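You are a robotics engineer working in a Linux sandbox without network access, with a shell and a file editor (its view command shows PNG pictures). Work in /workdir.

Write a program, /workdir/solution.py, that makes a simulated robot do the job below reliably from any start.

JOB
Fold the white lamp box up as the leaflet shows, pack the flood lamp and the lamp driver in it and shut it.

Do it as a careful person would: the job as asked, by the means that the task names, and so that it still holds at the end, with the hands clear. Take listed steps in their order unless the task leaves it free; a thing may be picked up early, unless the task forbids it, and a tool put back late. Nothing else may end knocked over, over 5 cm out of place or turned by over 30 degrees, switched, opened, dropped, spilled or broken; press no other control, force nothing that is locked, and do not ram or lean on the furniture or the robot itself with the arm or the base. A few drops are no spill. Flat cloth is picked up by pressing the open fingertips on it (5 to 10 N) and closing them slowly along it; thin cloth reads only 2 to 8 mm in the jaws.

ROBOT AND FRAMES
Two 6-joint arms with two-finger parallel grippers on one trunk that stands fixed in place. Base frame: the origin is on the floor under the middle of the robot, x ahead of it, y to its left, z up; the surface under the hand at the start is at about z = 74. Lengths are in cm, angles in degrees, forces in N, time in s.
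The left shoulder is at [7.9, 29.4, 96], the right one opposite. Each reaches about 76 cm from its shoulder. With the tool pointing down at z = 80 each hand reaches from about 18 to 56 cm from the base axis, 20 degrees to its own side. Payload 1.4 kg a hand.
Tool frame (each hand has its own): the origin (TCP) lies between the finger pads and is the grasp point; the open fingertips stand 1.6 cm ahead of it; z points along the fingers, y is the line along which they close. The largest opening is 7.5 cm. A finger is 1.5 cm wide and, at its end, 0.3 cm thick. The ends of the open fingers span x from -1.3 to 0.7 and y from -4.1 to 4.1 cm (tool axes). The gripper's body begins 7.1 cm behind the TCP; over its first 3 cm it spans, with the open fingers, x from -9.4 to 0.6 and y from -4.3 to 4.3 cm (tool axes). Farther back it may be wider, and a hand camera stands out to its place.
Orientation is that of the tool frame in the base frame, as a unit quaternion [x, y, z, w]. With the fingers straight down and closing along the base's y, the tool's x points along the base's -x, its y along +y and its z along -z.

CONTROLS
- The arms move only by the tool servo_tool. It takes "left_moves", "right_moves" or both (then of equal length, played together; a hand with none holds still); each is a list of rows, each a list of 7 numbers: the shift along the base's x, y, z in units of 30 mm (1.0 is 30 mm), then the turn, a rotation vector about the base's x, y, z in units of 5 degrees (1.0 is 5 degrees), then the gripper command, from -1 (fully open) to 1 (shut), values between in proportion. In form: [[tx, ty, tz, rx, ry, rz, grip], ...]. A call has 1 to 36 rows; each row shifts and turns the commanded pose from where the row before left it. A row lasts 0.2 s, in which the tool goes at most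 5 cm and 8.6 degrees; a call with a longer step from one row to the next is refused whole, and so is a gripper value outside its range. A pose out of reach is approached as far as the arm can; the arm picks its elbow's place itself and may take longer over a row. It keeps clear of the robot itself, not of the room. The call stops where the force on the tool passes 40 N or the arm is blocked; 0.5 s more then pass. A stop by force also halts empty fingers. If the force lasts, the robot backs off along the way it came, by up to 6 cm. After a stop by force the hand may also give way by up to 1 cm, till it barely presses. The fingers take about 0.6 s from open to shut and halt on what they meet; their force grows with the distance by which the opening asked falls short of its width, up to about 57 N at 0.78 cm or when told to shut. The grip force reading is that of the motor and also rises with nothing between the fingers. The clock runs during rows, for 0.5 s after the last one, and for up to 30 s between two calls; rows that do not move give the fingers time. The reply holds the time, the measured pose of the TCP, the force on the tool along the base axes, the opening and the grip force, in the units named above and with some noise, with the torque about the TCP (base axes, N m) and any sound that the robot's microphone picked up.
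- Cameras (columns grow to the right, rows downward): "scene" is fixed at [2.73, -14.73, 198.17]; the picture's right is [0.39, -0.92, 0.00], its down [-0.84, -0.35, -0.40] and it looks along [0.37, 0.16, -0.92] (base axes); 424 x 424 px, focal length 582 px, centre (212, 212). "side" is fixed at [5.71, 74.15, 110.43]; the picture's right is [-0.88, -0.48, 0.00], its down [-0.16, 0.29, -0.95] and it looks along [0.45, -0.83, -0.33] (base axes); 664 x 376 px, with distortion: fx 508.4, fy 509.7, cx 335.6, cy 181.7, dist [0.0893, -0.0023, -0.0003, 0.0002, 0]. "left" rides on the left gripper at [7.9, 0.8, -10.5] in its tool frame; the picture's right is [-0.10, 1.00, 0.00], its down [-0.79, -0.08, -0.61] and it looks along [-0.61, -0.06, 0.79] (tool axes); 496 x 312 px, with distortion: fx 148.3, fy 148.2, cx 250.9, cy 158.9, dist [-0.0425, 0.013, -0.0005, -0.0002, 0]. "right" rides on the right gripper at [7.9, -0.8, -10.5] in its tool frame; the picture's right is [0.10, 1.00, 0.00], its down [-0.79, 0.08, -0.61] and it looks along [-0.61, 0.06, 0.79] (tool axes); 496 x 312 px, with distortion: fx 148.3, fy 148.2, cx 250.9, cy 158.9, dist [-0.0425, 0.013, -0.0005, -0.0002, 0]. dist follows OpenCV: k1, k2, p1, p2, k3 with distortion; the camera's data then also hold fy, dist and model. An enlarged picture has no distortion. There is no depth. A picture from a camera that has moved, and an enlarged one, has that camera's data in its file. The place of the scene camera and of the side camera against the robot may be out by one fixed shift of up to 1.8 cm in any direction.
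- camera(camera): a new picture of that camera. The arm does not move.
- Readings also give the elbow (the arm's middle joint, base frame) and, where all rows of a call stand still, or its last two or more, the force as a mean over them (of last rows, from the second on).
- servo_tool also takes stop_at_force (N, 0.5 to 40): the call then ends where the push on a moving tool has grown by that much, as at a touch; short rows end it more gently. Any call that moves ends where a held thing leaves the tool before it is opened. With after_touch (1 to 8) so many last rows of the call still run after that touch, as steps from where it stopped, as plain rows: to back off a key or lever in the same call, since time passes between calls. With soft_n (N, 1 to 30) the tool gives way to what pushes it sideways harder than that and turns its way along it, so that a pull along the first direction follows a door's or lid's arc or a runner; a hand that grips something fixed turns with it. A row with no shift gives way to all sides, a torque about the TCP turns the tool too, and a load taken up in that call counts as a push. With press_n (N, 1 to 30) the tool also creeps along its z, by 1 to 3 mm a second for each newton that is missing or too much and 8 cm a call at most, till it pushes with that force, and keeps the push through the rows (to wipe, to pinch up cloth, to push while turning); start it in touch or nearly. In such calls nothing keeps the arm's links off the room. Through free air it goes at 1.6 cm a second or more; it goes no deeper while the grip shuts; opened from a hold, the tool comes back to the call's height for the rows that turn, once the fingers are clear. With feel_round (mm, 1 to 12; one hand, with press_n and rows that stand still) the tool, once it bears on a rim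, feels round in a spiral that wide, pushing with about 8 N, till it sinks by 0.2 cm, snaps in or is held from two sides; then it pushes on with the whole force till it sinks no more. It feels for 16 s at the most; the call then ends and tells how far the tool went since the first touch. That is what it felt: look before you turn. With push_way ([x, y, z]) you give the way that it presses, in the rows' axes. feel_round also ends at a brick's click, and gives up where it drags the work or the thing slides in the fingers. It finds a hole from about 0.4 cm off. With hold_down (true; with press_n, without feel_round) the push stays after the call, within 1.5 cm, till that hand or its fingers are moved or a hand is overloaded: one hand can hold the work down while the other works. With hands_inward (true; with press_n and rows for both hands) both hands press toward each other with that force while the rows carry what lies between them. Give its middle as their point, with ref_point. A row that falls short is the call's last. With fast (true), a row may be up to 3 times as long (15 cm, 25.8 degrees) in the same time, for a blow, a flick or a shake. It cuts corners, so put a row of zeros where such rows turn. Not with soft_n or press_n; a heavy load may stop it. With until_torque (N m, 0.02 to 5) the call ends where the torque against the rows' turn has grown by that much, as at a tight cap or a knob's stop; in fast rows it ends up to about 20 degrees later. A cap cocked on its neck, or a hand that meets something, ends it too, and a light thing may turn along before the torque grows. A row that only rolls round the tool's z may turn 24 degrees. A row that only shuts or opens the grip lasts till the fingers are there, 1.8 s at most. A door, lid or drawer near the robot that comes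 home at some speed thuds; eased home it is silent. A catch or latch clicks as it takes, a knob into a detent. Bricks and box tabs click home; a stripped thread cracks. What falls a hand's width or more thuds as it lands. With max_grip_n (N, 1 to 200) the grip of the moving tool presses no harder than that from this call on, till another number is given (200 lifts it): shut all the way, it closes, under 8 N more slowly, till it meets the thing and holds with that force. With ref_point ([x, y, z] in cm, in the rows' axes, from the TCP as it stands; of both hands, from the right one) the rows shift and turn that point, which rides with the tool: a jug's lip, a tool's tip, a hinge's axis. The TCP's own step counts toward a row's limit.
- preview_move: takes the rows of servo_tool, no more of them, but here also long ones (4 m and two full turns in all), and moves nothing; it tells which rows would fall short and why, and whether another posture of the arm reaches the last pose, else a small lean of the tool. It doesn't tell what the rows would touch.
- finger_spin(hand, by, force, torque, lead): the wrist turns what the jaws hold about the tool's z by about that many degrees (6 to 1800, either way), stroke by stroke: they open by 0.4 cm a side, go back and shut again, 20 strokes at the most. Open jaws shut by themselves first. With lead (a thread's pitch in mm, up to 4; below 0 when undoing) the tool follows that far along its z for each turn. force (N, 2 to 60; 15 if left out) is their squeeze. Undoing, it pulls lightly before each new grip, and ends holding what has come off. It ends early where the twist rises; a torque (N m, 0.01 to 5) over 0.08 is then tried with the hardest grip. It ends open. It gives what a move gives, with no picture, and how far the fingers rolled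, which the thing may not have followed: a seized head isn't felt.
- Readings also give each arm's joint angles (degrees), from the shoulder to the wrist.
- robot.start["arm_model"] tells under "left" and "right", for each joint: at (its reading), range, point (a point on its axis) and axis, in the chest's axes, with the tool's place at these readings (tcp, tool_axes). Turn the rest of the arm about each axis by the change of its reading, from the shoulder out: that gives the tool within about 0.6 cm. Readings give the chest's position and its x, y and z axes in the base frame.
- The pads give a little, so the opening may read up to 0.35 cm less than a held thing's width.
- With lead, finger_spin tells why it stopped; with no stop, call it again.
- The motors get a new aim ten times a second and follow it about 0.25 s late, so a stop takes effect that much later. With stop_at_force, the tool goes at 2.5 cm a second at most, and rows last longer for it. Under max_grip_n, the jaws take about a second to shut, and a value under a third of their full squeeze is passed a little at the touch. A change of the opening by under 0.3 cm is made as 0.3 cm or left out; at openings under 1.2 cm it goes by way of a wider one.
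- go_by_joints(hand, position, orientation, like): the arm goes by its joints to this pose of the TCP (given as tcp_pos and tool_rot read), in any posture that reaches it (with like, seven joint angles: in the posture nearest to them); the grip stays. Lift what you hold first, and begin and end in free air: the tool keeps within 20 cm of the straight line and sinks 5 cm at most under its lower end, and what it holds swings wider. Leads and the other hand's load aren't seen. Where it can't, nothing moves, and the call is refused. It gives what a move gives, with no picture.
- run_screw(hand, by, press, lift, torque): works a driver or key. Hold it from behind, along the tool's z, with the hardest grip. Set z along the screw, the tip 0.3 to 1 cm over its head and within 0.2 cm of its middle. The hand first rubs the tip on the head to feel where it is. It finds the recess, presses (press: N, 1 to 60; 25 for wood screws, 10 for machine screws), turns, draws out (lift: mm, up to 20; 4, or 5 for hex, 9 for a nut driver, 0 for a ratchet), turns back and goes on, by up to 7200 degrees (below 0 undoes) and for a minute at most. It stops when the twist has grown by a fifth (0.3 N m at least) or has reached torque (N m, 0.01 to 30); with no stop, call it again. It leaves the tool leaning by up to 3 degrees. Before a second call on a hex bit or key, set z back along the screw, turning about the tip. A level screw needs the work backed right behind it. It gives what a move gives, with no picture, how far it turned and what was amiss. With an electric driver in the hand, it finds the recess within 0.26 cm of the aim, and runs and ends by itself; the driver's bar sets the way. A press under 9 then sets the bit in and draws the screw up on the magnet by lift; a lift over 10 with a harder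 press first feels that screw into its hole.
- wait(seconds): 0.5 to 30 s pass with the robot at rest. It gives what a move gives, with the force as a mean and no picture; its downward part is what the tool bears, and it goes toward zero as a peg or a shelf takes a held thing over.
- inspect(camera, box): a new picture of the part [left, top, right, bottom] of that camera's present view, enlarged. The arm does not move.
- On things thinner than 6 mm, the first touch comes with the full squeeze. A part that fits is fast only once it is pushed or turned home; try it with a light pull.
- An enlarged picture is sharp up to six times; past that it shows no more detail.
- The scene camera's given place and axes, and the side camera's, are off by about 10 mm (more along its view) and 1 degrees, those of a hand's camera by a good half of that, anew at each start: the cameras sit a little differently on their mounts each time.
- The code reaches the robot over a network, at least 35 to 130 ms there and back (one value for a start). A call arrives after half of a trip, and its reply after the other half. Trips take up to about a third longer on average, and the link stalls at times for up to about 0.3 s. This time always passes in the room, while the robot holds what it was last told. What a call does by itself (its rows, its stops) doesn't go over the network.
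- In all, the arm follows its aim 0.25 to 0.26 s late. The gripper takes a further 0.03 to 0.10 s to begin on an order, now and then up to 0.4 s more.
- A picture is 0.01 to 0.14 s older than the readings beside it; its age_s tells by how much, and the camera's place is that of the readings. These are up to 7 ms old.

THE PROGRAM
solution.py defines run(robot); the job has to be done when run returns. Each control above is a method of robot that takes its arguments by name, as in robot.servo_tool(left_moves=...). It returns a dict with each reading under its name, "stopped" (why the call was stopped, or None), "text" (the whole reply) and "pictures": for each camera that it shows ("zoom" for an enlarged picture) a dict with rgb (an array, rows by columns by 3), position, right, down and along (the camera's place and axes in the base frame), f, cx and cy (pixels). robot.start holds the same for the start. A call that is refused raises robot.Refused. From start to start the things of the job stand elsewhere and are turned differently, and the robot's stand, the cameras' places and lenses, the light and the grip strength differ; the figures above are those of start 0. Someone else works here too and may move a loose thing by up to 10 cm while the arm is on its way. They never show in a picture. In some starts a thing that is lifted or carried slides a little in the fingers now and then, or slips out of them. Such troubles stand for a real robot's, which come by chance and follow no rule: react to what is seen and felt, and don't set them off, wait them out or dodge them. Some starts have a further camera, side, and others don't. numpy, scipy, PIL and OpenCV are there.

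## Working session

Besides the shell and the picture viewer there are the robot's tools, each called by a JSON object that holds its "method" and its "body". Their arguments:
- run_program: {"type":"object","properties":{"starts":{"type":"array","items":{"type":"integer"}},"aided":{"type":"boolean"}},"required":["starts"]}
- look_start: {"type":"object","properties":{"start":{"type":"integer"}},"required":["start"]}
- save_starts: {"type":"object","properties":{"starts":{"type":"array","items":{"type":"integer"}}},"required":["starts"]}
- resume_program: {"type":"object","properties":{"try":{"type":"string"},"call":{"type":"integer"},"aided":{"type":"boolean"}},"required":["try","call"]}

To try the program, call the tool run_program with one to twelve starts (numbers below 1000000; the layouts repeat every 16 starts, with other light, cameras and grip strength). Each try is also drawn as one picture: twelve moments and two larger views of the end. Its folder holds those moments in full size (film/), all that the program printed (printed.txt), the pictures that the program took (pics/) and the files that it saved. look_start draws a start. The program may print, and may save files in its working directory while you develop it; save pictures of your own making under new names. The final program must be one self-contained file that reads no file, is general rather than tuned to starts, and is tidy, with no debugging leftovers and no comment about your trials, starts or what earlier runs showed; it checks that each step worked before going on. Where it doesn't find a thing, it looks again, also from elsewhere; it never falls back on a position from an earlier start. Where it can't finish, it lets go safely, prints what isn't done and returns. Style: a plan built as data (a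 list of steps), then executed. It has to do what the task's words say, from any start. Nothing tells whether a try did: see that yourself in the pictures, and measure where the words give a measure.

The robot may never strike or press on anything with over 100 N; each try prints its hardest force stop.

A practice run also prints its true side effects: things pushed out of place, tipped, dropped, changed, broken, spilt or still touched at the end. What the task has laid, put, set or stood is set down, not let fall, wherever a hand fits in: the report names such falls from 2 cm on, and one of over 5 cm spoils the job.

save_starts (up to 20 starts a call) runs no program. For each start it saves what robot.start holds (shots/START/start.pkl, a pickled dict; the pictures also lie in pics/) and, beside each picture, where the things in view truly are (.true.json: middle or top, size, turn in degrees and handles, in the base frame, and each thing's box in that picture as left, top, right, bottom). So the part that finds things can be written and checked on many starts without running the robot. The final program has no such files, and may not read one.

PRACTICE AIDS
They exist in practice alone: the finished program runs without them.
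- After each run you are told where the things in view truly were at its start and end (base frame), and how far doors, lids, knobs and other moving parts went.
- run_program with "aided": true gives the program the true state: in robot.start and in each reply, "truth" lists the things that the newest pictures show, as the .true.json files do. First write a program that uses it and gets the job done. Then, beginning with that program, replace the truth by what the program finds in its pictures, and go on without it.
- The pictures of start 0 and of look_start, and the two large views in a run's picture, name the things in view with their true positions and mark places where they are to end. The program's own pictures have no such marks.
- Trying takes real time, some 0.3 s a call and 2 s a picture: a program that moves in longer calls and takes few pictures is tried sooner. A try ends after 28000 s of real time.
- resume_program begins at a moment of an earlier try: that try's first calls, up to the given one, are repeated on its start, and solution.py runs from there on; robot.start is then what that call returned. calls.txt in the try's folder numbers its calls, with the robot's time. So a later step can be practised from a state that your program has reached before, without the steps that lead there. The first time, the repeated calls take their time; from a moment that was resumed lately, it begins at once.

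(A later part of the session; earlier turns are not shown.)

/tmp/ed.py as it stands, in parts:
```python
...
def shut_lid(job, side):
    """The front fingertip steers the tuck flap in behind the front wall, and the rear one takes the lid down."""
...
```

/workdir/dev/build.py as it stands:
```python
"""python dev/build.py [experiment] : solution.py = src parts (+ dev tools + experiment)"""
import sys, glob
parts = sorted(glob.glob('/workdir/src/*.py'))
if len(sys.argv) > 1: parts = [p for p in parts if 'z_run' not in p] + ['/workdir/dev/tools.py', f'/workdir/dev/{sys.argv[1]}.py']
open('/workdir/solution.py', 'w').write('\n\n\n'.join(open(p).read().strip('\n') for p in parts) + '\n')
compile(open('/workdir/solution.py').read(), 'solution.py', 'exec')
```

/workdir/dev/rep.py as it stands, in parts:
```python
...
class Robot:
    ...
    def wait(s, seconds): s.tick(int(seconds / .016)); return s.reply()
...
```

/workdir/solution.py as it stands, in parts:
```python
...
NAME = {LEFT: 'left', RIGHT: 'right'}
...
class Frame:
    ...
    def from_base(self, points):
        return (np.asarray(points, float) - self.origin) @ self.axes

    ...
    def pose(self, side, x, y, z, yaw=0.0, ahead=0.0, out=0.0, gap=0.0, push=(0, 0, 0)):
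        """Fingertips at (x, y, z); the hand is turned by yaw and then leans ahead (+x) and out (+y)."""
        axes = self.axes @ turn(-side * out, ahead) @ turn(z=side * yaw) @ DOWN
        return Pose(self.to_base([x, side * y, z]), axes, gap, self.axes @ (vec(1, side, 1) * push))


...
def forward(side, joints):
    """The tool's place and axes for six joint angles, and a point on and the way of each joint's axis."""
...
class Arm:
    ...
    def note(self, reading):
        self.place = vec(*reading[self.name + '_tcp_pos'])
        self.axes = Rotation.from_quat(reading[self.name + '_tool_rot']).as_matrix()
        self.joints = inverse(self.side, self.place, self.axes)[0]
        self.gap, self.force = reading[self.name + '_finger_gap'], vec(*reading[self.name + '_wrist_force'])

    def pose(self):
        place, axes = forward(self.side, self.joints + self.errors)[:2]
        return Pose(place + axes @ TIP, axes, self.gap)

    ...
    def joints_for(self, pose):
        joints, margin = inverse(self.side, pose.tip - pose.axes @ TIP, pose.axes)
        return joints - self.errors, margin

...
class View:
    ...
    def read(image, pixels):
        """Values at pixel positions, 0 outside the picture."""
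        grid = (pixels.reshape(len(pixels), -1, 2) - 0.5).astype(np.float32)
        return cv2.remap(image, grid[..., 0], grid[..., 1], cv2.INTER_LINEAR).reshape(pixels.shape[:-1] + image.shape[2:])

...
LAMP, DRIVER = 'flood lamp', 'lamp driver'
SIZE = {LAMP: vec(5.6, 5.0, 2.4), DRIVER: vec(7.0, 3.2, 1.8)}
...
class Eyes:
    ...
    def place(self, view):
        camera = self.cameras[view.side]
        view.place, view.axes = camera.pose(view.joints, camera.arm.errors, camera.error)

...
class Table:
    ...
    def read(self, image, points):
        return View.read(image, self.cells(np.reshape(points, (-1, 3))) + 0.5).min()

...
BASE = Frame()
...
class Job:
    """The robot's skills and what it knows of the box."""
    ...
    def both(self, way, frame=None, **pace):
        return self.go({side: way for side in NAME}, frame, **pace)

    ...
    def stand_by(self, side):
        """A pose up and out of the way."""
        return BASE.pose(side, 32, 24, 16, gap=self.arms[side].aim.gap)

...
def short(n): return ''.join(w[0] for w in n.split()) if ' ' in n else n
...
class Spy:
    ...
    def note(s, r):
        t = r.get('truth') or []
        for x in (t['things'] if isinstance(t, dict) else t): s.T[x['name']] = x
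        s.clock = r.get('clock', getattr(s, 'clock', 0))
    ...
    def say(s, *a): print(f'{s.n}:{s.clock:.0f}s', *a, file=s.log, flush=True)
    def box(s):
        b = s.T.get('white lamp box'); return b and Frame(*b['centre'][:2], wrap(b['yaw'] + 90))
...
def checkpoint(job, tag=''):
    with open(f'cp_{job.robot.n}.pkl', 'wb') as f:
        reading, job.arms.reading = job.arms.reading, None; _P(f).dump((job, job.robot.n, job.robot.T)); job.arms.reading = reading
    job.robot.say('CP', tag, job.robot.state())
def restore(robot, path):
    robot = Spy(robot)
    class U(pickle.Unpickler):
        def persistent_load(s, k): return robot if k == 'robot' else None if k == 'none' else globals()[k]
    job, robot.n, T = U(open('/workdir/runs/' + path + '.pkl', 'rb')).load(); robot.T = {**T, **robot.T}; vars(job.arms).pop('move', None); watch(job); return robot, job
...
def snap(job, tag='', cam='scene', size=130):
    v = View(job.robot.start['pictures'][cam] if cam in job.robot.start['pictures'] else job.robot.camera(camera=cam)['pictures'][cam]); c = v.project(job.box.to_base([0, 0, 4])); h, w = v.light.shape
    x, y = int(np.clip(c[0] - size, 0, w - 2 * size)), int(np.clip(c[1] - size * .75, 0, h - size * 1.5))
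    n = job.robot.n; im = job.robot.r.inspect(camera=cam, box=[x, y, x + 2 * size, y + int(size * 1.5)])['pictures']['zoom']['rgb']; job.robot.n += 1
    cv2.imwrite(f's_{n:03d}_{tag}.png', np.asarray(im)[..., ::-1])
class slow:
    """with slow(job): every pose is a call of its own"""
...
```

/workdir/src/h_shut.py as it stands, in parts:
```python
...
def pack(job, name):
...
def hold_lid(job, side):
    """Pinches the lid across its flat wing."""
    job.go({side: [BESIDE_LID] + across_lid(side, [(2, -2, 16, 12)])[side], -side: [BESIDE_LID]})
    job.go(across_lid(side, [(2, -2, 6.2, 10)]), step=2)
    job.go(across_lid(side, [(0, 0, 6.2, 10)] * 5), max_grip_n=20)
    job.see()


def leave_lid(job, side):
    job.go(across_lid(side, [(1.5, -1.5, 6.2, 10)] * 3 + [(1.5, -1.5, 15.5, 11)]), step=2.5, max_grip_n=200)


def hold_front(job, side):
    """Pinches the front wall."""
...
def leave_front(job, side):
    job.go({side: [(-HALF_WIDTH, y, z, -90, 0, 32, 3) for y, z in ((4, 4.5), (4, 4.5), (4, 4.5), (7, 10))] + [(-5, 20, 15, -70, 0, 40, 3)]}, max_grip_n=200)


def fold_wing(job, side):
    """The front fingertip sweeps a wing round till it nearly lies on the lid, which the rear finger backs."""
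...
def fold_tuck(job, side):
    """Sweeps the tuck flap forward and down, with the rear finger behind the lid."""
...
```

```bash
cd /workdir && cat /tmp/l1.py /tmp/l2.py; cat src/d_view.py src/d_witems.py src/e_eyes.py
```

```text
exec(open('/workdir/dev/h.py').read())
import mujoco
L,R=1,-1
def boxed(P,v=0,items=True,**k):
    A={'front':90,'back':90,'lid':0,'tuck':4}
    for n in NAME.values(): A.update({f'{n} {p}':a for p,a in (('front ear',90),('back ear',90),('outer',89.7),('top',92),('inner',87.5))})
    I={'flood lamp':(40.7,2.3,0),'lamp driver':(40.7,-3.6,0)} if items else {'flood lamp':(38.7,35,0),'lamp driver':(40,-33,0)}
    g=Rig(v,yaw=0,x=40.5,y=0,angles=A,**{**P,**I,'rev':35,**k}); r=g.r
    if items:
        for n in I: r.d.joint(n).qpos[2]+=.002
    for i,n in enumerate(r.names):
        if any(w in n for w in ('wall','ear')): r.top[i]=np.radians(172); r.ref[i]=np.radians(88)
    for h in NAME.values(): r.d.eq_active[r.m.equality(h+'lock').id]=1
    r.locked={'left','right'}; g.v=0; g.go({1:[(32,24,16)],-1:[(32,24,16)]},BASE); g.v=v; g.see(); return g
def st(g): b,a,t=g.true(); return f'{b.x:.1f} {b.y:.1f} {b.yaw:.0f} t{t} '+' '.join(f'{short(k)}={a[k]:.0f}' for k in ('lid','tuck','left wing','right wing'))
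def trial(P,v=0):
    g=boxed(P,v,snap=v); g.r.VIEW=dict(az=225,el=20,at=(0,0,11),half=20); g.state=lambda: st(g); out=[]
    hold_lid(g,R); fold_wing(g,L); fold_tuck(g,L); out.append(st(g)); hold_front(g,L); leave_lid(g,R); g.see(); fold_wing(g,R); leave_front(g,L); g.see(); out.append(st(g)); shut_lid(g,R); g.r.wait(3); out.append(st(g))
    return g if v else (' | '.join(out),round(g.r.d.time),[t for t in g.limits if 'LIM' in t][:1])
if __name__=='__main__':
  if len(sys.argv)>1:
    for r in many(trial,VAR): print(*r)
  else: g=trial({},2); g.r.frames=g.r.frames[-12:]; g.r.sheet(4,20)
exec(open('/tmp/l1.py').read().split('def trial')[0])
g=boxed({},0); g.state=lambda: st(g)
hold_lid(g,R); fold_wing(g,L); fold_tuck(g,L); hold_front(g,L); leave_lid(g,R); g.see(); fold_wing(g,R); leave_front(g,L); g.see(); print(st(g)); g.v=2; g.snap=1; g.go({L:[g.stand_by(L)]}); g.r.VIEW=dict(az=268,el=5,at=(0,0,11),half=14)
with slow(g): shut_lid(g,R)
g.r.frames=g.r.frames[7:19]; g.r.sheet()
class View:
    """A picture with its camera. axes holds the picture's right, down and viewing direction as columns."""

    def __init__(self, picture):
        self.rgb = np.asarray(picture['rgb'], np.float32)
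        self.place = vec(*picture['position'])
        self.axes = Rotation.from_matrix(np.array([picture[k] for k in ('right', 'down', 'along')], float).T).as_matrix()
        self.focal = vec(picture['f'], picture.get('fy') or picture['f'])
        self.centre = vec(picture['cx'], picture['cy'])
        self.lens = vec(*picture['dist']) if picture.get('dist') is not None else np.zeros(5)
        red, green, _ = cv2.split(cv2.GaussianBlur(self.rgb, (0, 0), 0.8))
        self.green = (green - red) / (green + red + 6)
        self.light = self.rgb[..., 0].copy()
        self.clear = np.ones(self.light.shape, np.float32)

    def nudged(self, change):
        """The camera's place and axes after a small shift and turn."""
        return self.place + change[:3], turn(*change[3:6]) @ self.axes

    def project(self, points, camera=None):
        """Pixel positions; far outside the picture for what lies behind or beside the camera."""
        place, axes = camera or (self.place, self.axes)
        local = (points - place) @ axes
        depth = np.maximum(local[..., 2], 0.4 * np.linalg.norm(local[..., :2], axis=-1) + 1e-6)
        x, y = local[..., 0] / depth, local[..., 1] / depth
        k1, k2, p1, p2, k3 = self.lens
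        r2 = x * x + y * y
        scale = 1 + r2 * (k1 + r2 * (k2 + r2 * k3))
        bent = np.stack([x * scale + 2 * p1 * x * y + p2 * (r2 + 2 * x * x), y * scale + p1 * (r2 + 2 * y * y) + 2 * p2 * x * y], -1)
        return bent * self.focal + self.centre

    def on_level(self, pixel, z):
        """The point at height z that shows at this pixel."""
        flat = (np.asarray(pixel) - self.centre) / self.focal
        flat = cv2.undistortPoints(flat.reshape(1, 1, 2), np.eye(3), self.lens).ravel()
        ray = self.axes @ np.r_[flat, 1]
        return self.place + ray * (z - self.place[2]) / min(ray[2], -1e-3)

    @staticmethod
    def read(image, pixels):
        """Values at pixel positions, 0 outside the picture."""
        grid = (pixels.reshape(len(pixels), -1, 2) - 0.5).astype(np.float32)
        return cv2.remap(image, grid[..., 0], grid[..., 1], cv2.INTER_LINEAR).reshape(pixels.shape[:-1] + image.shape[2:])

    def card(self):
        """1 where the picture shows something white, -1 where it shows the green table, else 0."""
        table = self.green > 0.14
        white = (self.green < 0.07) & (self.light > 0.6 * np.percentile(self.light, 97))
        return (white.astype(np.float32) - table) * self.clear


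def table_grid(cell, xs=(0.0, 90.0), ys=(-66.0, 66.0), z=TABLE):
    x, y = np.meshgrid(np.arange(*xs, cell), np.arange(*ys, cell), indexing='ij')
    return np.stack([x, y, np.full_like(x, z)], -1)


def search_blank(view):
    """The best place for the flat blank in one picture, over all places and headings, and its score."""
    cell, half = 0.5, 52
    grid = table_grid(cell, (-10, 76), (-62, 62))
    seen = view.read(view.card(), view.project(grid))
    best = (0.0, None)
    for yaw in range(-180, 180, 3):
        shape = np.zeros((2 * half + 1, 2 * half + 1), np.uint8)
        for panel in PANELS.values():
            corners = (np.c_[panel[3], np.zeros(len(panel[3]))] - MIDDLE) @ turn(z=yaw).T / cell + half
            cv2.fillPoly(shape, [np.int32(corners[:, 1::-1].round())], 1)
        inside = shape - cv2.erode(shape, np.ones((15, 15)))
        outside = cv2.dilate(shape, np.ones((11, 11))) - shape
        scores = [cv2.matchTemplate(seen, np.float32(band / band.sum()), cv2.TM_CCORR) for band in (inside, outside)]
        score = np.minimum(scores[0], -scores[1])
        i, j = np.unravel_index(np.argmax(score), score.shape)
        if score[i, j] > best[0]:
            best = (float(score[i, j]), Frame(*(grid[i + half, j + half] - turn(z=yaw) @ MIDDLE)[:2], yaw))
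    return best


def image_normals(view, points, outward, along, camera):
    """Pixel positions of edge points, and the unit direction across the edge, pointing outward."""
    pixels = view.project(points, camera)
    tangent = view.project(points + 0.05 * along, camera) - pixels
    normal = np.c_[tangent[:, 1], -tangent[:, 0]] / (np.linalg.norm(tangent, axis=1)[:, None] + 1e-9)
    return pixels, normal * np.sign(np.sum((view.project(points + 0.05 * outward, camera) - pixels) * normal, axis=1))[:, None]


def fit_outline(view, blank):
    """Moves the camera till the flat blank's outline lies on the edges between card and table.

    Returns the camera's place and axes in the blank's frame, or None if too little of the outline fits.
    """
    points, outward = blank.to_base(OUTLINE), OUTWARD @ blank.axes.T
    change, index = np.zeros(6), np.arange(len(points))
    for reach in (18, 12, 8, 5, 3, 3):
        pixels, normal = image_normals(view, points, outward, np.cross([0, 0, 1], outward), view.nudged(change))
        steps = np.arange(-reach - 4, reach + 4.1, 0.5)
        line = pixels[:, None] + normal[:, None] * steps[:, None]
        light, green, clear = (view.read(image, line) for image in (view.light, view.green, view.clear))
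        drop = (light[:, 5:-11] - light[:, 11:-5]) / (light[:, :-16] + 20)
        drop *= (green[:, 16:] > 0.12) & (green[:, :-16] < 0.08) & (clear[:, 16:] * clear[:, :-16] > 0.99)
        best = np.argmax(drop * (1 - 0.5 * np.abs(steps[8:-8]) / reach), axis=1)
        found = drop[index, best] > 0.25
        if found.sum() < 60:
            return None
        near = np.arange(-5, 6)
        slope = np.maximum(light[index[:, None], best[:, None] + 7 + near] - light[index[:, None], best[:, None] + 9 + near], 0) ** 2
        target = pixels + normal * (steps[8:-8][best] + 0.5 * slope @ near / (slope.sum(axis=1) + 1e-9))[:, None]

        def misfit(c):
            across = np.sum((view.project(points[found], view.nudged(c)) - target[found]) * normal[found], axis=1)
            return np.r_[across, c * vec(0.3, 0.3, 0.3, 0.1, 0.1, 0.1)]
        result = least_squares(misfit, change, loss='cauchy', f_scale=max(0.4, reach / 8))
        change = result.x
    if np.sum(np.abs(result.fun[:-6]) < 0.7) < max(110, 0.8 * found.sum()):
        return None
    place, axes = view.nudged(change)
    return blank.from_base(place), blank.axes.T @ axes


LAMP, DRIVER = 'flood lamp', 'lamp driver'
SIZE = {LAMP: vec(5.6, 5.0, 2.4), DRIVER: vec(7.0, 3.2, 1.8)}
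ROUNDING = {LAMP: 0.55, DRIVER: 0.25}
COMPASS = np.array([(cos(a), sin(a)) for a in range(0, 360, 15)])


class Item(NamedTuple):
    """The lamp or the driver as seen: its place, its size along that frame's axes, and how badly that fits."""
    frame: Frame
    size: np.ndarray
    misfit: float


def fit_item(view, name, size, reach, middle, scale):
    """Fits a rounded block to a silhouette, given by how far it reaches in each direction of the picture."""
    core = corners((-0.5, 0.5), (-0.5, 0.5), (0, 1)) * (size - 2 * ROUNDING[name]) + [0, 0, ROUNDING[name]]

    def misfit(values):
        return ((view.project(Frame(*values).to_base(core)) @ COMPASS.T).max(axis=0) - reach) / scale + ROUNDING[name]
    result = min((least_squares(misfit, [*middle[:2], yaw], x_scale=[1, 1, 15], max_nfev=12) for yaw in (0, 60, 120)),
                 key=lambda fit: fit.cost)
    return Item(Frame(*result.x), size, float(np.sqrt(np.mean(result.fun ** 2))))


def find_items(view):
    """The lamp and the driver, by name, as far as this picture shows them."""
    white = np.percentile(view.light, 99)
    solid = (view.green < 0.11) & (view.light < 0.7 * white) | (view.clear == 0)
    grain = np.ones((1 + 2 * int(view.focal[0] / 300),) * 2, np.uint8)
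    found = {}
    for contour in cv2.findContours(cv2.morphologyEx(np.uint8(solid), cv2.MORPH_OPEN, grain), cv2.RETR_LIST, cv2.CHAIN_APPROX_NONE)[0]:
        pixels = contour[:, 0] + 0.5
        reach = (pixels @ COMPASS.T).max(axis=0) + 0.3
        middle = view.on_level((pixels.min(axis=0) + pixels.max(axis=0)) / 2, TABLE + 1)
        scale = view.focal[0] / ((middle - view.place) @ view.axes[:, 2])
        if not (4 < (reach[:12] + reach[12:]).max() / scale < 16 and 8 < middle[0] < 70 and -64 < middle[1] < 54) \
                or cv2.contourArea(contour, True) > 0 or view.read(view.clear, pixels).min() < 0.7 \
                or pixels.min() < 1 or np.any(pixels.max(axis=0) > np.array(view.light.shape[::-1]) - 1):
            continue
        name, item = min(((name, fit_item(view, name, SIZE[name], reach, middle, scale)) for name in SIZE), key=lambda fit: fit[1].misfit)
        if item.misfit < (found[name].misfit if name in found else 0.2 + 0.5 / scale):
            found[name] = item
    return found
FINGER = ((1.6, -0.5, 0.27), (-1.0, -3.1, 0.7), (-2.6, -5.2, 1.3), (-4.3, -9.0, 2.0), (-7.0, -9.8, 2.5))


def hand_parts(gap, whole):
    """Convex pieces of a hand in its tool frame: those its own camera sees, or the whole of it."""
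    parts = [np.vstack([corners((x, 0.6), (k * gap / 2, k * (gap / 2 + thick)), (z,)) for z, x, thick in pair])
             for k in (1, -1) for pair in zip(FINGER, FINGER[1:])]
    parts.append(corners((-9.8, 0.8), (-4.8, 4.8), (-5.6, -9.5)))
    if whole:
        parts += [corners((-7.6, -1.1), (-3.3, 3.3), (-9, -21)), corners((-2, 8), (-1.4, 1.4), (-11.4, -13)),
                  corners((7, 10.8), (-2.2, 2.2), (-10, -13.7))]
    return parts


class HandCamera:
    """A hand's camera: its mount as told, and what has been learned about the mount's error."""

    def __init__(self, arm, picture):
        view = View(picture)
        self.arm, self.error = arm, np.zeros(6)
        self.place, self.axes = (view.place - arm.place) @ arm.axes, arm.axes.T @ view.axes

    def mount(self, error):
        return self.place + error[:3], turn(*error[3:]) @ self.axes

    def joints(self, view):
        """The arm's joint readings when this picture was taken."""
        axes = view.axes @ self.axes.T
        return inverse(self.arm.side, view.place - axes @ self.place, axes)[0]

    def pose(self, joints, joint_errors, mount_error):
        place, axes = forward(self.arm.side, joints + joint_errors)[:2]
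        mount_place, mount_axes = self.mount(mount_error)
        return place + axes @ mount_place, axes @ mount_axes


class Eyes:
    """Takes pictures, learns the errors of joints and camera mounts from them, and finds things."""

    def __init__(self, robot, arms):
        self.robot, self.arms = robot, arms
        self.cameras = {side: HandCamera(arms[side], robot.start['pictures'][NAME[side]]) for side in NAME}
        self.sightings, self.blanks = [], []

    def look(self, side, part=None):
        """A new picture of a hand's camera, placed where the camera truly is, with the hands masked."""
        camera = self.cameras[side]
        if part:
            view = View(self.robot.inspect(camera=NAME[side], box=part)['pictures']['zoom'])
        else:
            view = View(self.robot.camera(camera=NAME[side])['pictures'][NAME[side]])
        view.side, view.joints = side, camera.joints(view)
        self.place(view)
        for arm in self.arms.values():
            self.mask(view, arm, whole=arm.side != side)
        return view

    def place(self, view):
        camera = self.cameras[view.side]
        view.place, view.axes = camera.pose(view.joints, camera.arm.errors, camera.error)

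    @staticmethod
    def mask(view, arm, whole):
        place, axes, joints, _ = forward(arm.side, (arm.joints if whole else view.joints) + arm.errors)
        parts = [part @ axes.T + place for part in hand_parts(arm.gap, whole)]
        if whole:
            cube = corners(*[(-3.6, 3.6)] * 3)
            parts += [cube + a + (b - a) * t for a, b in zip(joints[2:4], joints[3:5]) for t in np.linspace(0, 1, 6)]
        hidden = np.zeros(view.light.shape, np.uint8)
        for part in parts:
            if np.max((part - view.place) @ view.axes[:, 2] / np.linalg.norm(part - view.place, axis=1)) > 0.4:
                cv2.fillConvexPoly(hidden, cv2.convexHull(np.int32(view.project(part))), 1)
        view.clear[cv2.dilate(hidden, np.ones((7, 7))) > 0] = 0

    def find_blank(self, views, guess=None):
        """The flat blank's place from pictures taken while it lay still. Each of them also calibrates its arm."""
        seen = []
        for view in views:
            fit = guess and fit_outline(view, guess)
            if not fit:
                score, rough = search_blank(view)
                fit = score > 0.25 and fit_outline(view, rough)
            if fit:
                axes = view.axes @ fit[1].T
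                yaw = np.degrees(np.arctan2(axes[1, 0], axes[0, 0]))
                guess = Frame(*(view.place - turn(z=yaw) @ fit[0])[:2], yaw)
                seen.append((view.side, view.joints, *fit, len(self.blanks)))
        if not seen:
            return None
        self.sightings += seen
        self.blanks.append(vec(guess.x, guess.y, guess.yaw))
        self.calibrate()
        for view in views:
            self.place(view)
        return Frame(*self.blanks[-1])

    def calibrate(self):
        spread = vec(1.0, 1.5, 1.5, 2.0, 2.0, 3.0, 0.4, 0.4, 0.4, 0.4, 0.4, 0.4)

        def misfit(values):
            errors, blanks = dict(zip(NAME, values[:24].reshape(2, 12))), [Frame(*b) for b in values[24:].reshape(-1, 3)]
            terms = [errors[side] / spread for side in NAME]
            for side, joints, place, axes, when in self.sightings:
                told_place, told_axes = self.cameras[side].pose(joints, errors[side][:6], errors[side][6:])
                terms += [(blanks[when].to_base(place) - told_place) / 0.18, turn_of(blanks[when].axes @ axes @ told_axes.T) / 0.35]
            return np.concatenate(terms)
        first = np.concatenate([np.r_[self.arms[side].errors, self.cameras[side].error] for side in NAME] + self.blanks)
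        result = least_squares(misfit, first, loss='soft_l1', f_scale=2.0, max_nfev=12)
        for side, errors in zip(NAME, result.x[:24].reshape(2, 12)):
            self.arms[side].correct(errors[:6])
            self.cameras[side].error = errors[6:]
        self.blanks = list(result.x[24:].reshape(-1, 3))
        self.fit = result.fun
```

```bash
cd /workdir && cat > dev/e28.py <<'EOF'
Job.see = true_see
def sync(g, side, pose):
    arm = g.arms[side]; joints = arm.joints_for(pose)[0]; place, axes = forward(side, joints)[:2]
    r = g.robot.go_by_joints(hand=NAME[side], position=place.tolist(), orientation=Rotation.from_matrix(axes).as_quat().tolist(), like=np.insert(joints, 2, 0).tolist())
    for a in g.arms.values(): a.note(r)
    arm.aim = pose._replace(gap=arm.aim.gap); arm.command, arm.wanted, arm.lead = (place, axes), joints, np.zeros(6)
    g.robot.say('SYNC', arm.place - place, r['text'][:200])
def items(robot): robot.say('ITEMS', {short(n): (robot.box().from_base(robot.T[n]['centre']), robot.T[n].get('yaw'), robot.T[n].get('tilt')) for n in SIZE if n in robot.T})
def run(robot):
    robot, g = restore(robot, '041_start0/cp_148'); g.see(); L, R = 1, -1
    sync(g, R, g.stand_by(R)); sync(g, L, g.stand_by(L)); g.both([(32, 24, 17)], BASE); g.both([(33, 22, 15)], BASE)
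    for name in (LAMP, DRIVER):
        pack(g, name); items(robot); snap(g, name)
    checkpoint(g, 'packed')
    hold_lid(g, R); fold_wing(g, L); snap(g); fold_tuck(g, L); snap(g); hold_front(g, L); leave_lid(g, R); g.see(); fold_wing(g, R); leave_front(g, L); g.see(); snap(g); checkpoint(g, 'flaps')
    with slow(g, 'side', 110): shut_lid(g, R)
    robot.wait(seconds=5); g.see(); snap(g)
EOF
python dev/build.py e28 && python -c "import ast;ast.parse(open('solution.py').read())"; cat dev/lg.py; cat dev/mont.py
```

```text
"""python dev/lg.py RUN [first [last]] : the log, with only the changed parts of the state"""
import sys, re, glob
run = sys.argv[1]; path = (glob.glob(f"/workdir/runs/{run}/log.txt") or glob.glob(f"/workdir/runs/{run}*/log.txt"))[0]; lo = int(sys.argv[2]) if len(sys.argv) > 2 else 0; hi = int(sys.argv[3]) if len(sys.argv) > 3 else 9999; last = {}; lastbox = ''
for l in open(path):
    m = re.match(r'(\d+):', l); n = int(m[1]) if m else lo
    if ' SEE box' in l or not lo <= n <= hi: continue
    m = re.search(r'box (\S+ \S+ \S+ t\S+) (.*)', l)
    if m:
        now = dict(re.findall(r'(\w+)=(-?\d+)', m[2])); ch = {k: now.get(k, '0') for k in {**last, **now} if abs(int(now.get(k, 0)) - int(last.get(k, 0))) > 1}
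        last.update(ch); l = l[:m.start()] + (f'box {m[1]} ' if m[1] != lastbox else '') + ' '.join(f'{k}={v}' for k, v in ch.items()); lastbox = m[1]
    l = re.sub(r'\[\s+', '[', re.sub(r'\s+', ' ', l)); l = re.sub(r'e\[-?0\.[0-4]? ?-?0\.[0-4]? ?-?0\.[0-4]? ?\]', '', l); l = re.sub(r'F\[-?[012] -?[012] -?[012]\]', '', l)
    print(l[:260])
import sys
from PIL import Image, ImageDraw
import numpy as np
def mont(files, out, cols=3, scale=1.0, gain=1.0):
    ims=[Image.open(f).convert('RGB') for f in files]
    ims=[i.resize((int(i.width*scale),int(i.height*scale)),Image.LANCZOS) for i in ims]
    w=max(i.width for i in ims); h=max(i.height for i in ims)
    M=Image.new('RGB',(w*cols,h*((len(ims)+cols-1)//cols)))
    for k,i in enumerate(ims):
        if gain!=1: i=Image.fromarray((255*(np.asarray(i)/255.)**(1/gain)).astype(np.uint8))
        ImageDraw.Draw(i).text((3,3),files[k].split('/')[-1][:-4],fill=(255,255,0))
        M.paste(i,(k%cols*w,k//cols*h))
    M.save(out)
if __name__=='__main__':
    mont(sys.argv[4:],'/workdir/pics/m.png',int(sys.argv[1]),float(sys.argv[2]),float(sys.argv[3]))
```

{"method": "resume_program", "body": {"try": "041_start0", "call": 148, "aided": true}}

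```text
start 0: the program ran to its end; ended at 504 s after 137 calls; force stops 0; side effects: none; picture: runs/042_start0/film.png
truly, at the start (base frame, cm): white lamp box middle [44.1, 5.0, 74.1], turned -27.0 degrees; flood lamp middle [42.2, 34.8, 75.2], turned 115.0 degrees; white lamp box inside top [44.3, 5.4, 74.2], turned -27.0 degrees; lamp driver middle [49.5, -24.1, 74.9], turned 42.0 degrees; white lamp box left back ear middle [38.3, 16.9, 74.1], turned to 0.0 degrees (shut 90.0, open 0.0); white lamp box left lid wing middle [42.5, 24.2, 74.1], turned to 0.0 degrees (shut 90.0, open 0.0); white lamp box left inner wall middle [27.8, 13.2, 74.1], turned to -0.0 degrees (shut 90.0, open 0.0); white lamp box left wall top middle [30.7, 11.8, 74.1], turned to -0.0 degrees (shut 90.0, open 0.0); white lamp box left outer wall middle [33.7, 10.3, 74.1], turned to -0.0 degrees (shut 90.0, open 0.0); white lamp box front wall middle [40.4, -2.3, 74.1], turned to 0.0 degrees (shut 90.0, open 0.0); white lamp box left front ear middle [31.1, 2.6, 74.1], turned to -0.0 degrees (shut 90.0, open 0.0); white lamp box back wall middle [47.8, 12.4, 74.1], turned to -0.0 degrees (shut 90.0, open 0.0); white lamp box lid middle [51.4, 19.6, 74.1], turned to -0.0 degrees (shut 90.0, open 0.0); white lamp box right front ear middle [50.0, -6.9, 74.1], turned to -0.0 degrees (shut 90.0, open 0.0); white lamp box tuck flap middle [54.9, 26.5, 74.1], turned to -0.0 degrees (shut 90.0, open 0.0); white lamp box right outer wall middle [54.6, -0.2, 74.1], turned to -0.0 degrees (shut 90.0, open 0.0)
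truly, at the end (base frame, cm): white lamp box middle [41.1, 0.1, 74.1], turned -87.0 degrees; flood lamp middle [41.1, 2.4, 75.4], turned -178.0 degrees; white lamp box inside top [41.5, 0.1, 74.2], turned -87.0 degrees; lamp driver middle [41.3, -3.6, 75.1], turned 6.0 degrees; white lamp box left lid wing middle [40.2, 7.8, 81.1], turned to 89.6 degrees (shut 90.0, open 0.0); white lamp box right wall top middle [41.5, -8.2, 80.3], turned to 91.4 degrees (shut 90.0, open 0.0); white lamp box left wall top middle [40.6, 8.5, 80.3], turned to 93.0 degrees (shut 90.0, open 0.0); white lamp box right lid wing middle [41.0, -7.7, 81.1], turned to 88.3 degrees (shut 90.0, open 0.0); white lamp box right outer wall middle [41.5, -8.5, 77.2], turned to 89.6 degrees (shut 90.0, open 0.0); white lamp box left outer wall middle [40.6, 8.7, 77.2], turned to 89.6 degrees (shut 90.0, open 0.0); white lamp box right inner wall middle [41.5, -8.0, 77.3], turned to 87.9 degrees (shut 90.0, open 0.0); white lamp box tuck flap middle [35.0, -0.2, 86.4], turned to 19.8 degrees (shut 90.0, open 0.0); white lamp box lid middle [41.9, 0.2, 83.0], turned to 55.6 degrees (shut 90.0, open 0.0); white lamp box front wall middle [36.0, -0.1, 77.2], turned to 90.8 degrees (shut 90.0, open 0.0); white lamp box back wall middle [46.1, 0.4, 77.2], turned to 91.1 degrees (shut 90.0, open 0.0); leaflet middle [77.7, 5.6, 87.3], turned -81.0 degrees
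truly, parts that move: white lamp box left back ear turns from 90 (shut) to 0 (open) degrees: 0 at the start, -16.6 to 172 on the way, 89.5 at the end; white lamp box left lid wing turns from 90 (shut) to 0 (open) degrees: 0 at the start, 0 to 164.6 on the way, 89.6 at the end; white lamp box left inner wall turns from 90 (shut) to 0 (open) degrees: -0 at the start, -0.1 to 110.6 on the way, 86.3 at the end; white lamp box left wall top turns from 90 (shut) to 0 (open) degrees: -0 at the start, -0.1 to 95.7 on the way, 93 at the end; white lamp box left outer wall turns from 90 (shut) to 0 (open) degrees: -0 at the start, -0 to 90.5 on the way, 89.6 at the end; white lamp box front wall turns from 90 (shut) to 0 (open) degrees: 0 at the start, 0 to 92.1 on the way, 90.8 at the end; white lamp box left front ear turns from 90 (shut) to 0 (open) degrees: -0 at the start, -12.5 to 166.2 on the way, 89.5 at the end; white lamp box back wall turns from 90 (shut) to 0 (open) degrees: -0 at the start, -0 to 92.1 on the way, 91.1 at the end
```

```bash
cd /workdir && python dev/lg.py 042 && python dev/mont.py 4 0.6 1 runs/042_start0/s_*.png && ls runs/042_start0/
```

```text
149:361s SYNC [1.1 0.7 -0.2] clock: 361.3 
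left_tcp_pos: [36.9, 18.9, 88.59] 
left_tool_rot: [0.011, 0.969, -0.132, 0.21] 
left_wrist_force: [0.8, -0.6, -0.6] 
left_ft_torque: [0.0, -0.06, 0.02] 
left_finger_gap: 0.0 
left_finger_force 
150:362s SYNC [1.3 -0.8 -0.1] clock: 362.4 
left_tcp_pos: [33.38, 23.13, 91.79] 
left_tool_rot: [-0.003, 0.999, -0.021, 0.037] 
left_wrist_force: [-1.7, -0.3, 0.2] 
left_ft_torque: [-0.02, -0.03, 0.03] 
left_finger_gap: 0.0 
left_finger 
151:363s l[-8. 24.2 17.3] r[-8.1 -23.2 17.3] box 40.2 -0.5 0 t0 front=90 back=89 tuck=3 lfe=90 lbe=90 lo=90 lt=93 li=86 rfe=90 rbe=89 ro=90 rt=92 ri=88
152:364s l[-7.4 22.3 15.1] r[-7.3 -21.5 14.9] 
153:366s l[-2. 35.6 8.7]e[-0.8 0.1 -0.3] r[-8.4 -23.4 16.1] tuck=-3
156:367s l[-2.7 35.6 3.7]e[-0.8 -0.1 -0.3] 
157:368s l[-1.8 35.9 0.9] 
158:371s l[-2.3 35.9 2.3] 
159:375s l[-0.5 2.2 8.8] 
160:377s l[-0.1 2.7 2.6] 
161:378s l[0.5 2.1 1.4] 
162:381s l[-0. 2.2 4.3] 
163:383s l[-7.6 24.5 16. ]e[0.6 0. 0. ] 
163:383s ITEMS {'fl': (array([0.3, 2.2, 1.4]), 179.0, 0), 'ld': (array([-0.1, -32.5, 0.9]), 0.0, 0)} 
166:385s r[-1.1 -32.5 8.6]e[-0.9 -0. -0.4] l[-8.3 24.6 16.1] 
169:386s r[-1.3 -32.4 3.7]e[-0.6 0.2 -0.3] 
170:387s r[-0.5 -32.5 1. ] 
171:392s r[-0.9 -32.4 2.5] 
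172:396s r[-0.6 -3.6 8.9] 
173:397s r[-0. -3.8 2.9] 
174:399s r[0.5 -3.4 1.4] 
175:401s r[0. -3.6 4.2] box 40.2 -0.6 0 t0 
176:403s r[-7.6 -23.5 16.2]e[0.6 0. 0.2] 
176:403s ITEMS {'fl': (array([0.3, 2.2, 1.4]), 179.0, 0), 'ld': (array([0.2, -3.8, 1.1]), 3.0, 0)} 
178:403s CP packed 
179:408s r[4.9 -16. 11.8] l[1.9 20.9 15. ] 
180:410s r[5. -6.2 9.9] 
181:413s r[5.2 -6.1 9.8] box 40.5 -0.6 -1 t0 
182:415s l[7.4 15.6 9.9]e[-0.2 0.2 -0.6] 
183:416s l[7.4 11.1 9.9] 
184:421s l[4.8 5.5 9.5] lw=165
185:424s l[4.4 16.1 12.1] lw=90
188:427s l[7. 0.5 19.4]e[0.1 -0.5 0.1] 
189:431s l[6.8 0.2 17.1]e[2.7 -0.8 2.2]F[2 0 5] box 40.5 -0.6 0 t0 tuck=34
190:435s l[3.1 17.2 21. ] box 39.9 -0.2 1 t0 tuck=19 rw=2
193:438s l[-5.1 6. 9.1] 
194:439s l[-5.1 4.2 4.4] 
195:442s l[-5.1 4. 4.4]F[0 1 5] box 40.0 -0.2 1 t0 
196:444s r[5.5 -15.6 10.9] rw=-1
197:445s r[7.6 -15.5 10.4] 
198:447s r[7.5 -11. 10. ] 
199:452s r[5.5 -6. 9.7]e[0.8 -0.7 -0.1]F[-2 -4 2] box 40.3 0.0 3 t0 rw=151 lid=-2
200:455s r[4.3 -16.1 12. ] box 40.4 0.1 3 t0 rw=82
201:457s l[-4.4 20.2 15. ]e[0.5 0.2 -0. ] 
203:457s CP flaps 
204:459s r[3.3 -16.6 21.7]e[0.3 0.4 0.7] 
207:461s r[6.5 -4.4 24.1]e[0.1 0.6 0.1] 
210:462s r[6.2 0.2 20.5]e[-0.2 0.2 -0.5] 
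213:463s r[6.2 0.2 21.1]F[2 3 1] 
216:464s r[5.8 0.1 20.8]F[3 2 1] lid=1
219:465s r[5.4 -0. 20.4]F[3 1 1] lid=3
222:467s r[5. 0. 19.7]e[0.5 0.1 0.2]F[3 1 1] back=91 tuck=21 lid=6
225:468s r[4.7 -0.1 19. ]e[0.5 -0. 0.3]F[3 1 1] tuck=24 lid=9
228:470s r[4.7 0. 18.2]e[0.7 0.1 0.5]F[3 0 1] tuck=26 lid=11
231:471s r[4.7 0.1 17.3]e[0.8 0.1 0.8]F[3 1 2] tuck=28 lid=14
234:472s r[4.7 0.1 16.5]e[0.8 0.2 1.1] tuck=24 lid=17
237:473s r[4. 0.2 15.7]e[0.8 0.2 0.9] tuck=19 lid=22
240:475s r[1.6 0.1 14.4]e[0.3 0.1 0.7] rw=88 lid=37
243:476s r[0.3 0.1 13.1]e[0.2 0.1 0.5] lid=48
246:477s r[-0.9 0.1 11.8] lid=59
249:479s r[-0.6 0.4 10.7]e[0.5 0.4 0.5] lid=68
252:480s r[-1.3 0.1 9.4] lid=79
255:482s r[-1.3 0.3 9.2]e[0.6 0.3 0.8] lid=81
258:483s r[-2.5 0.4 9.4]e[0.9 0.4 1. ] lid=78
261:484s r[-4.2 0.4 8.8]e[0.8 0.5 0.8] lid=81
264:486s r[-4.4 0.4 7.7]e[0.8 0.4 1. ]F[0 -1 3] lid=88
267:487s r[-4. 0.7 7.1]e[0.9 0.8 1.7]F[-3 -2 6] tuck=54
270:488s r[-5.3 0.3 5.5]F[-1 1 7] tuck=51
274:493s r[-5.1 0.4 5.7] box 40.5 0.1 3 t0 
277:495s r[-6.1 -3. 12.6] box 41.1 0.1 3 t0 tuck=22 lid=64
280:498s r[2.4 -21.2 15. ] tuck=20 lid=56
calls.txt
cp_178.pkl
cp_203.pkl
film
film.png
joints.pkl
log.txt
pics
printed.txt
s_164_flood lamp.png
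s_177_lamp driver.png
s_186_.png
s_191_.png
s_202_.png
s_205_.png
s_208_.png
s_211_.png
s_214_.png
s_217_.png
s_220_.png
s_223_.png
s_226_.png
s_229_.png
s_232_.png
s_235_.png
s_238_.png
s_241_.png
s_244_.png
s_247_.png
s_250_.png
s_253_.png
s_256_.png
s_259_.png
s_262_.png
s_265_.png
s_268_.png
s_271_.png
s_275_.png
s_278_.png
s_281_.png
s_284_.png
solution.py
```

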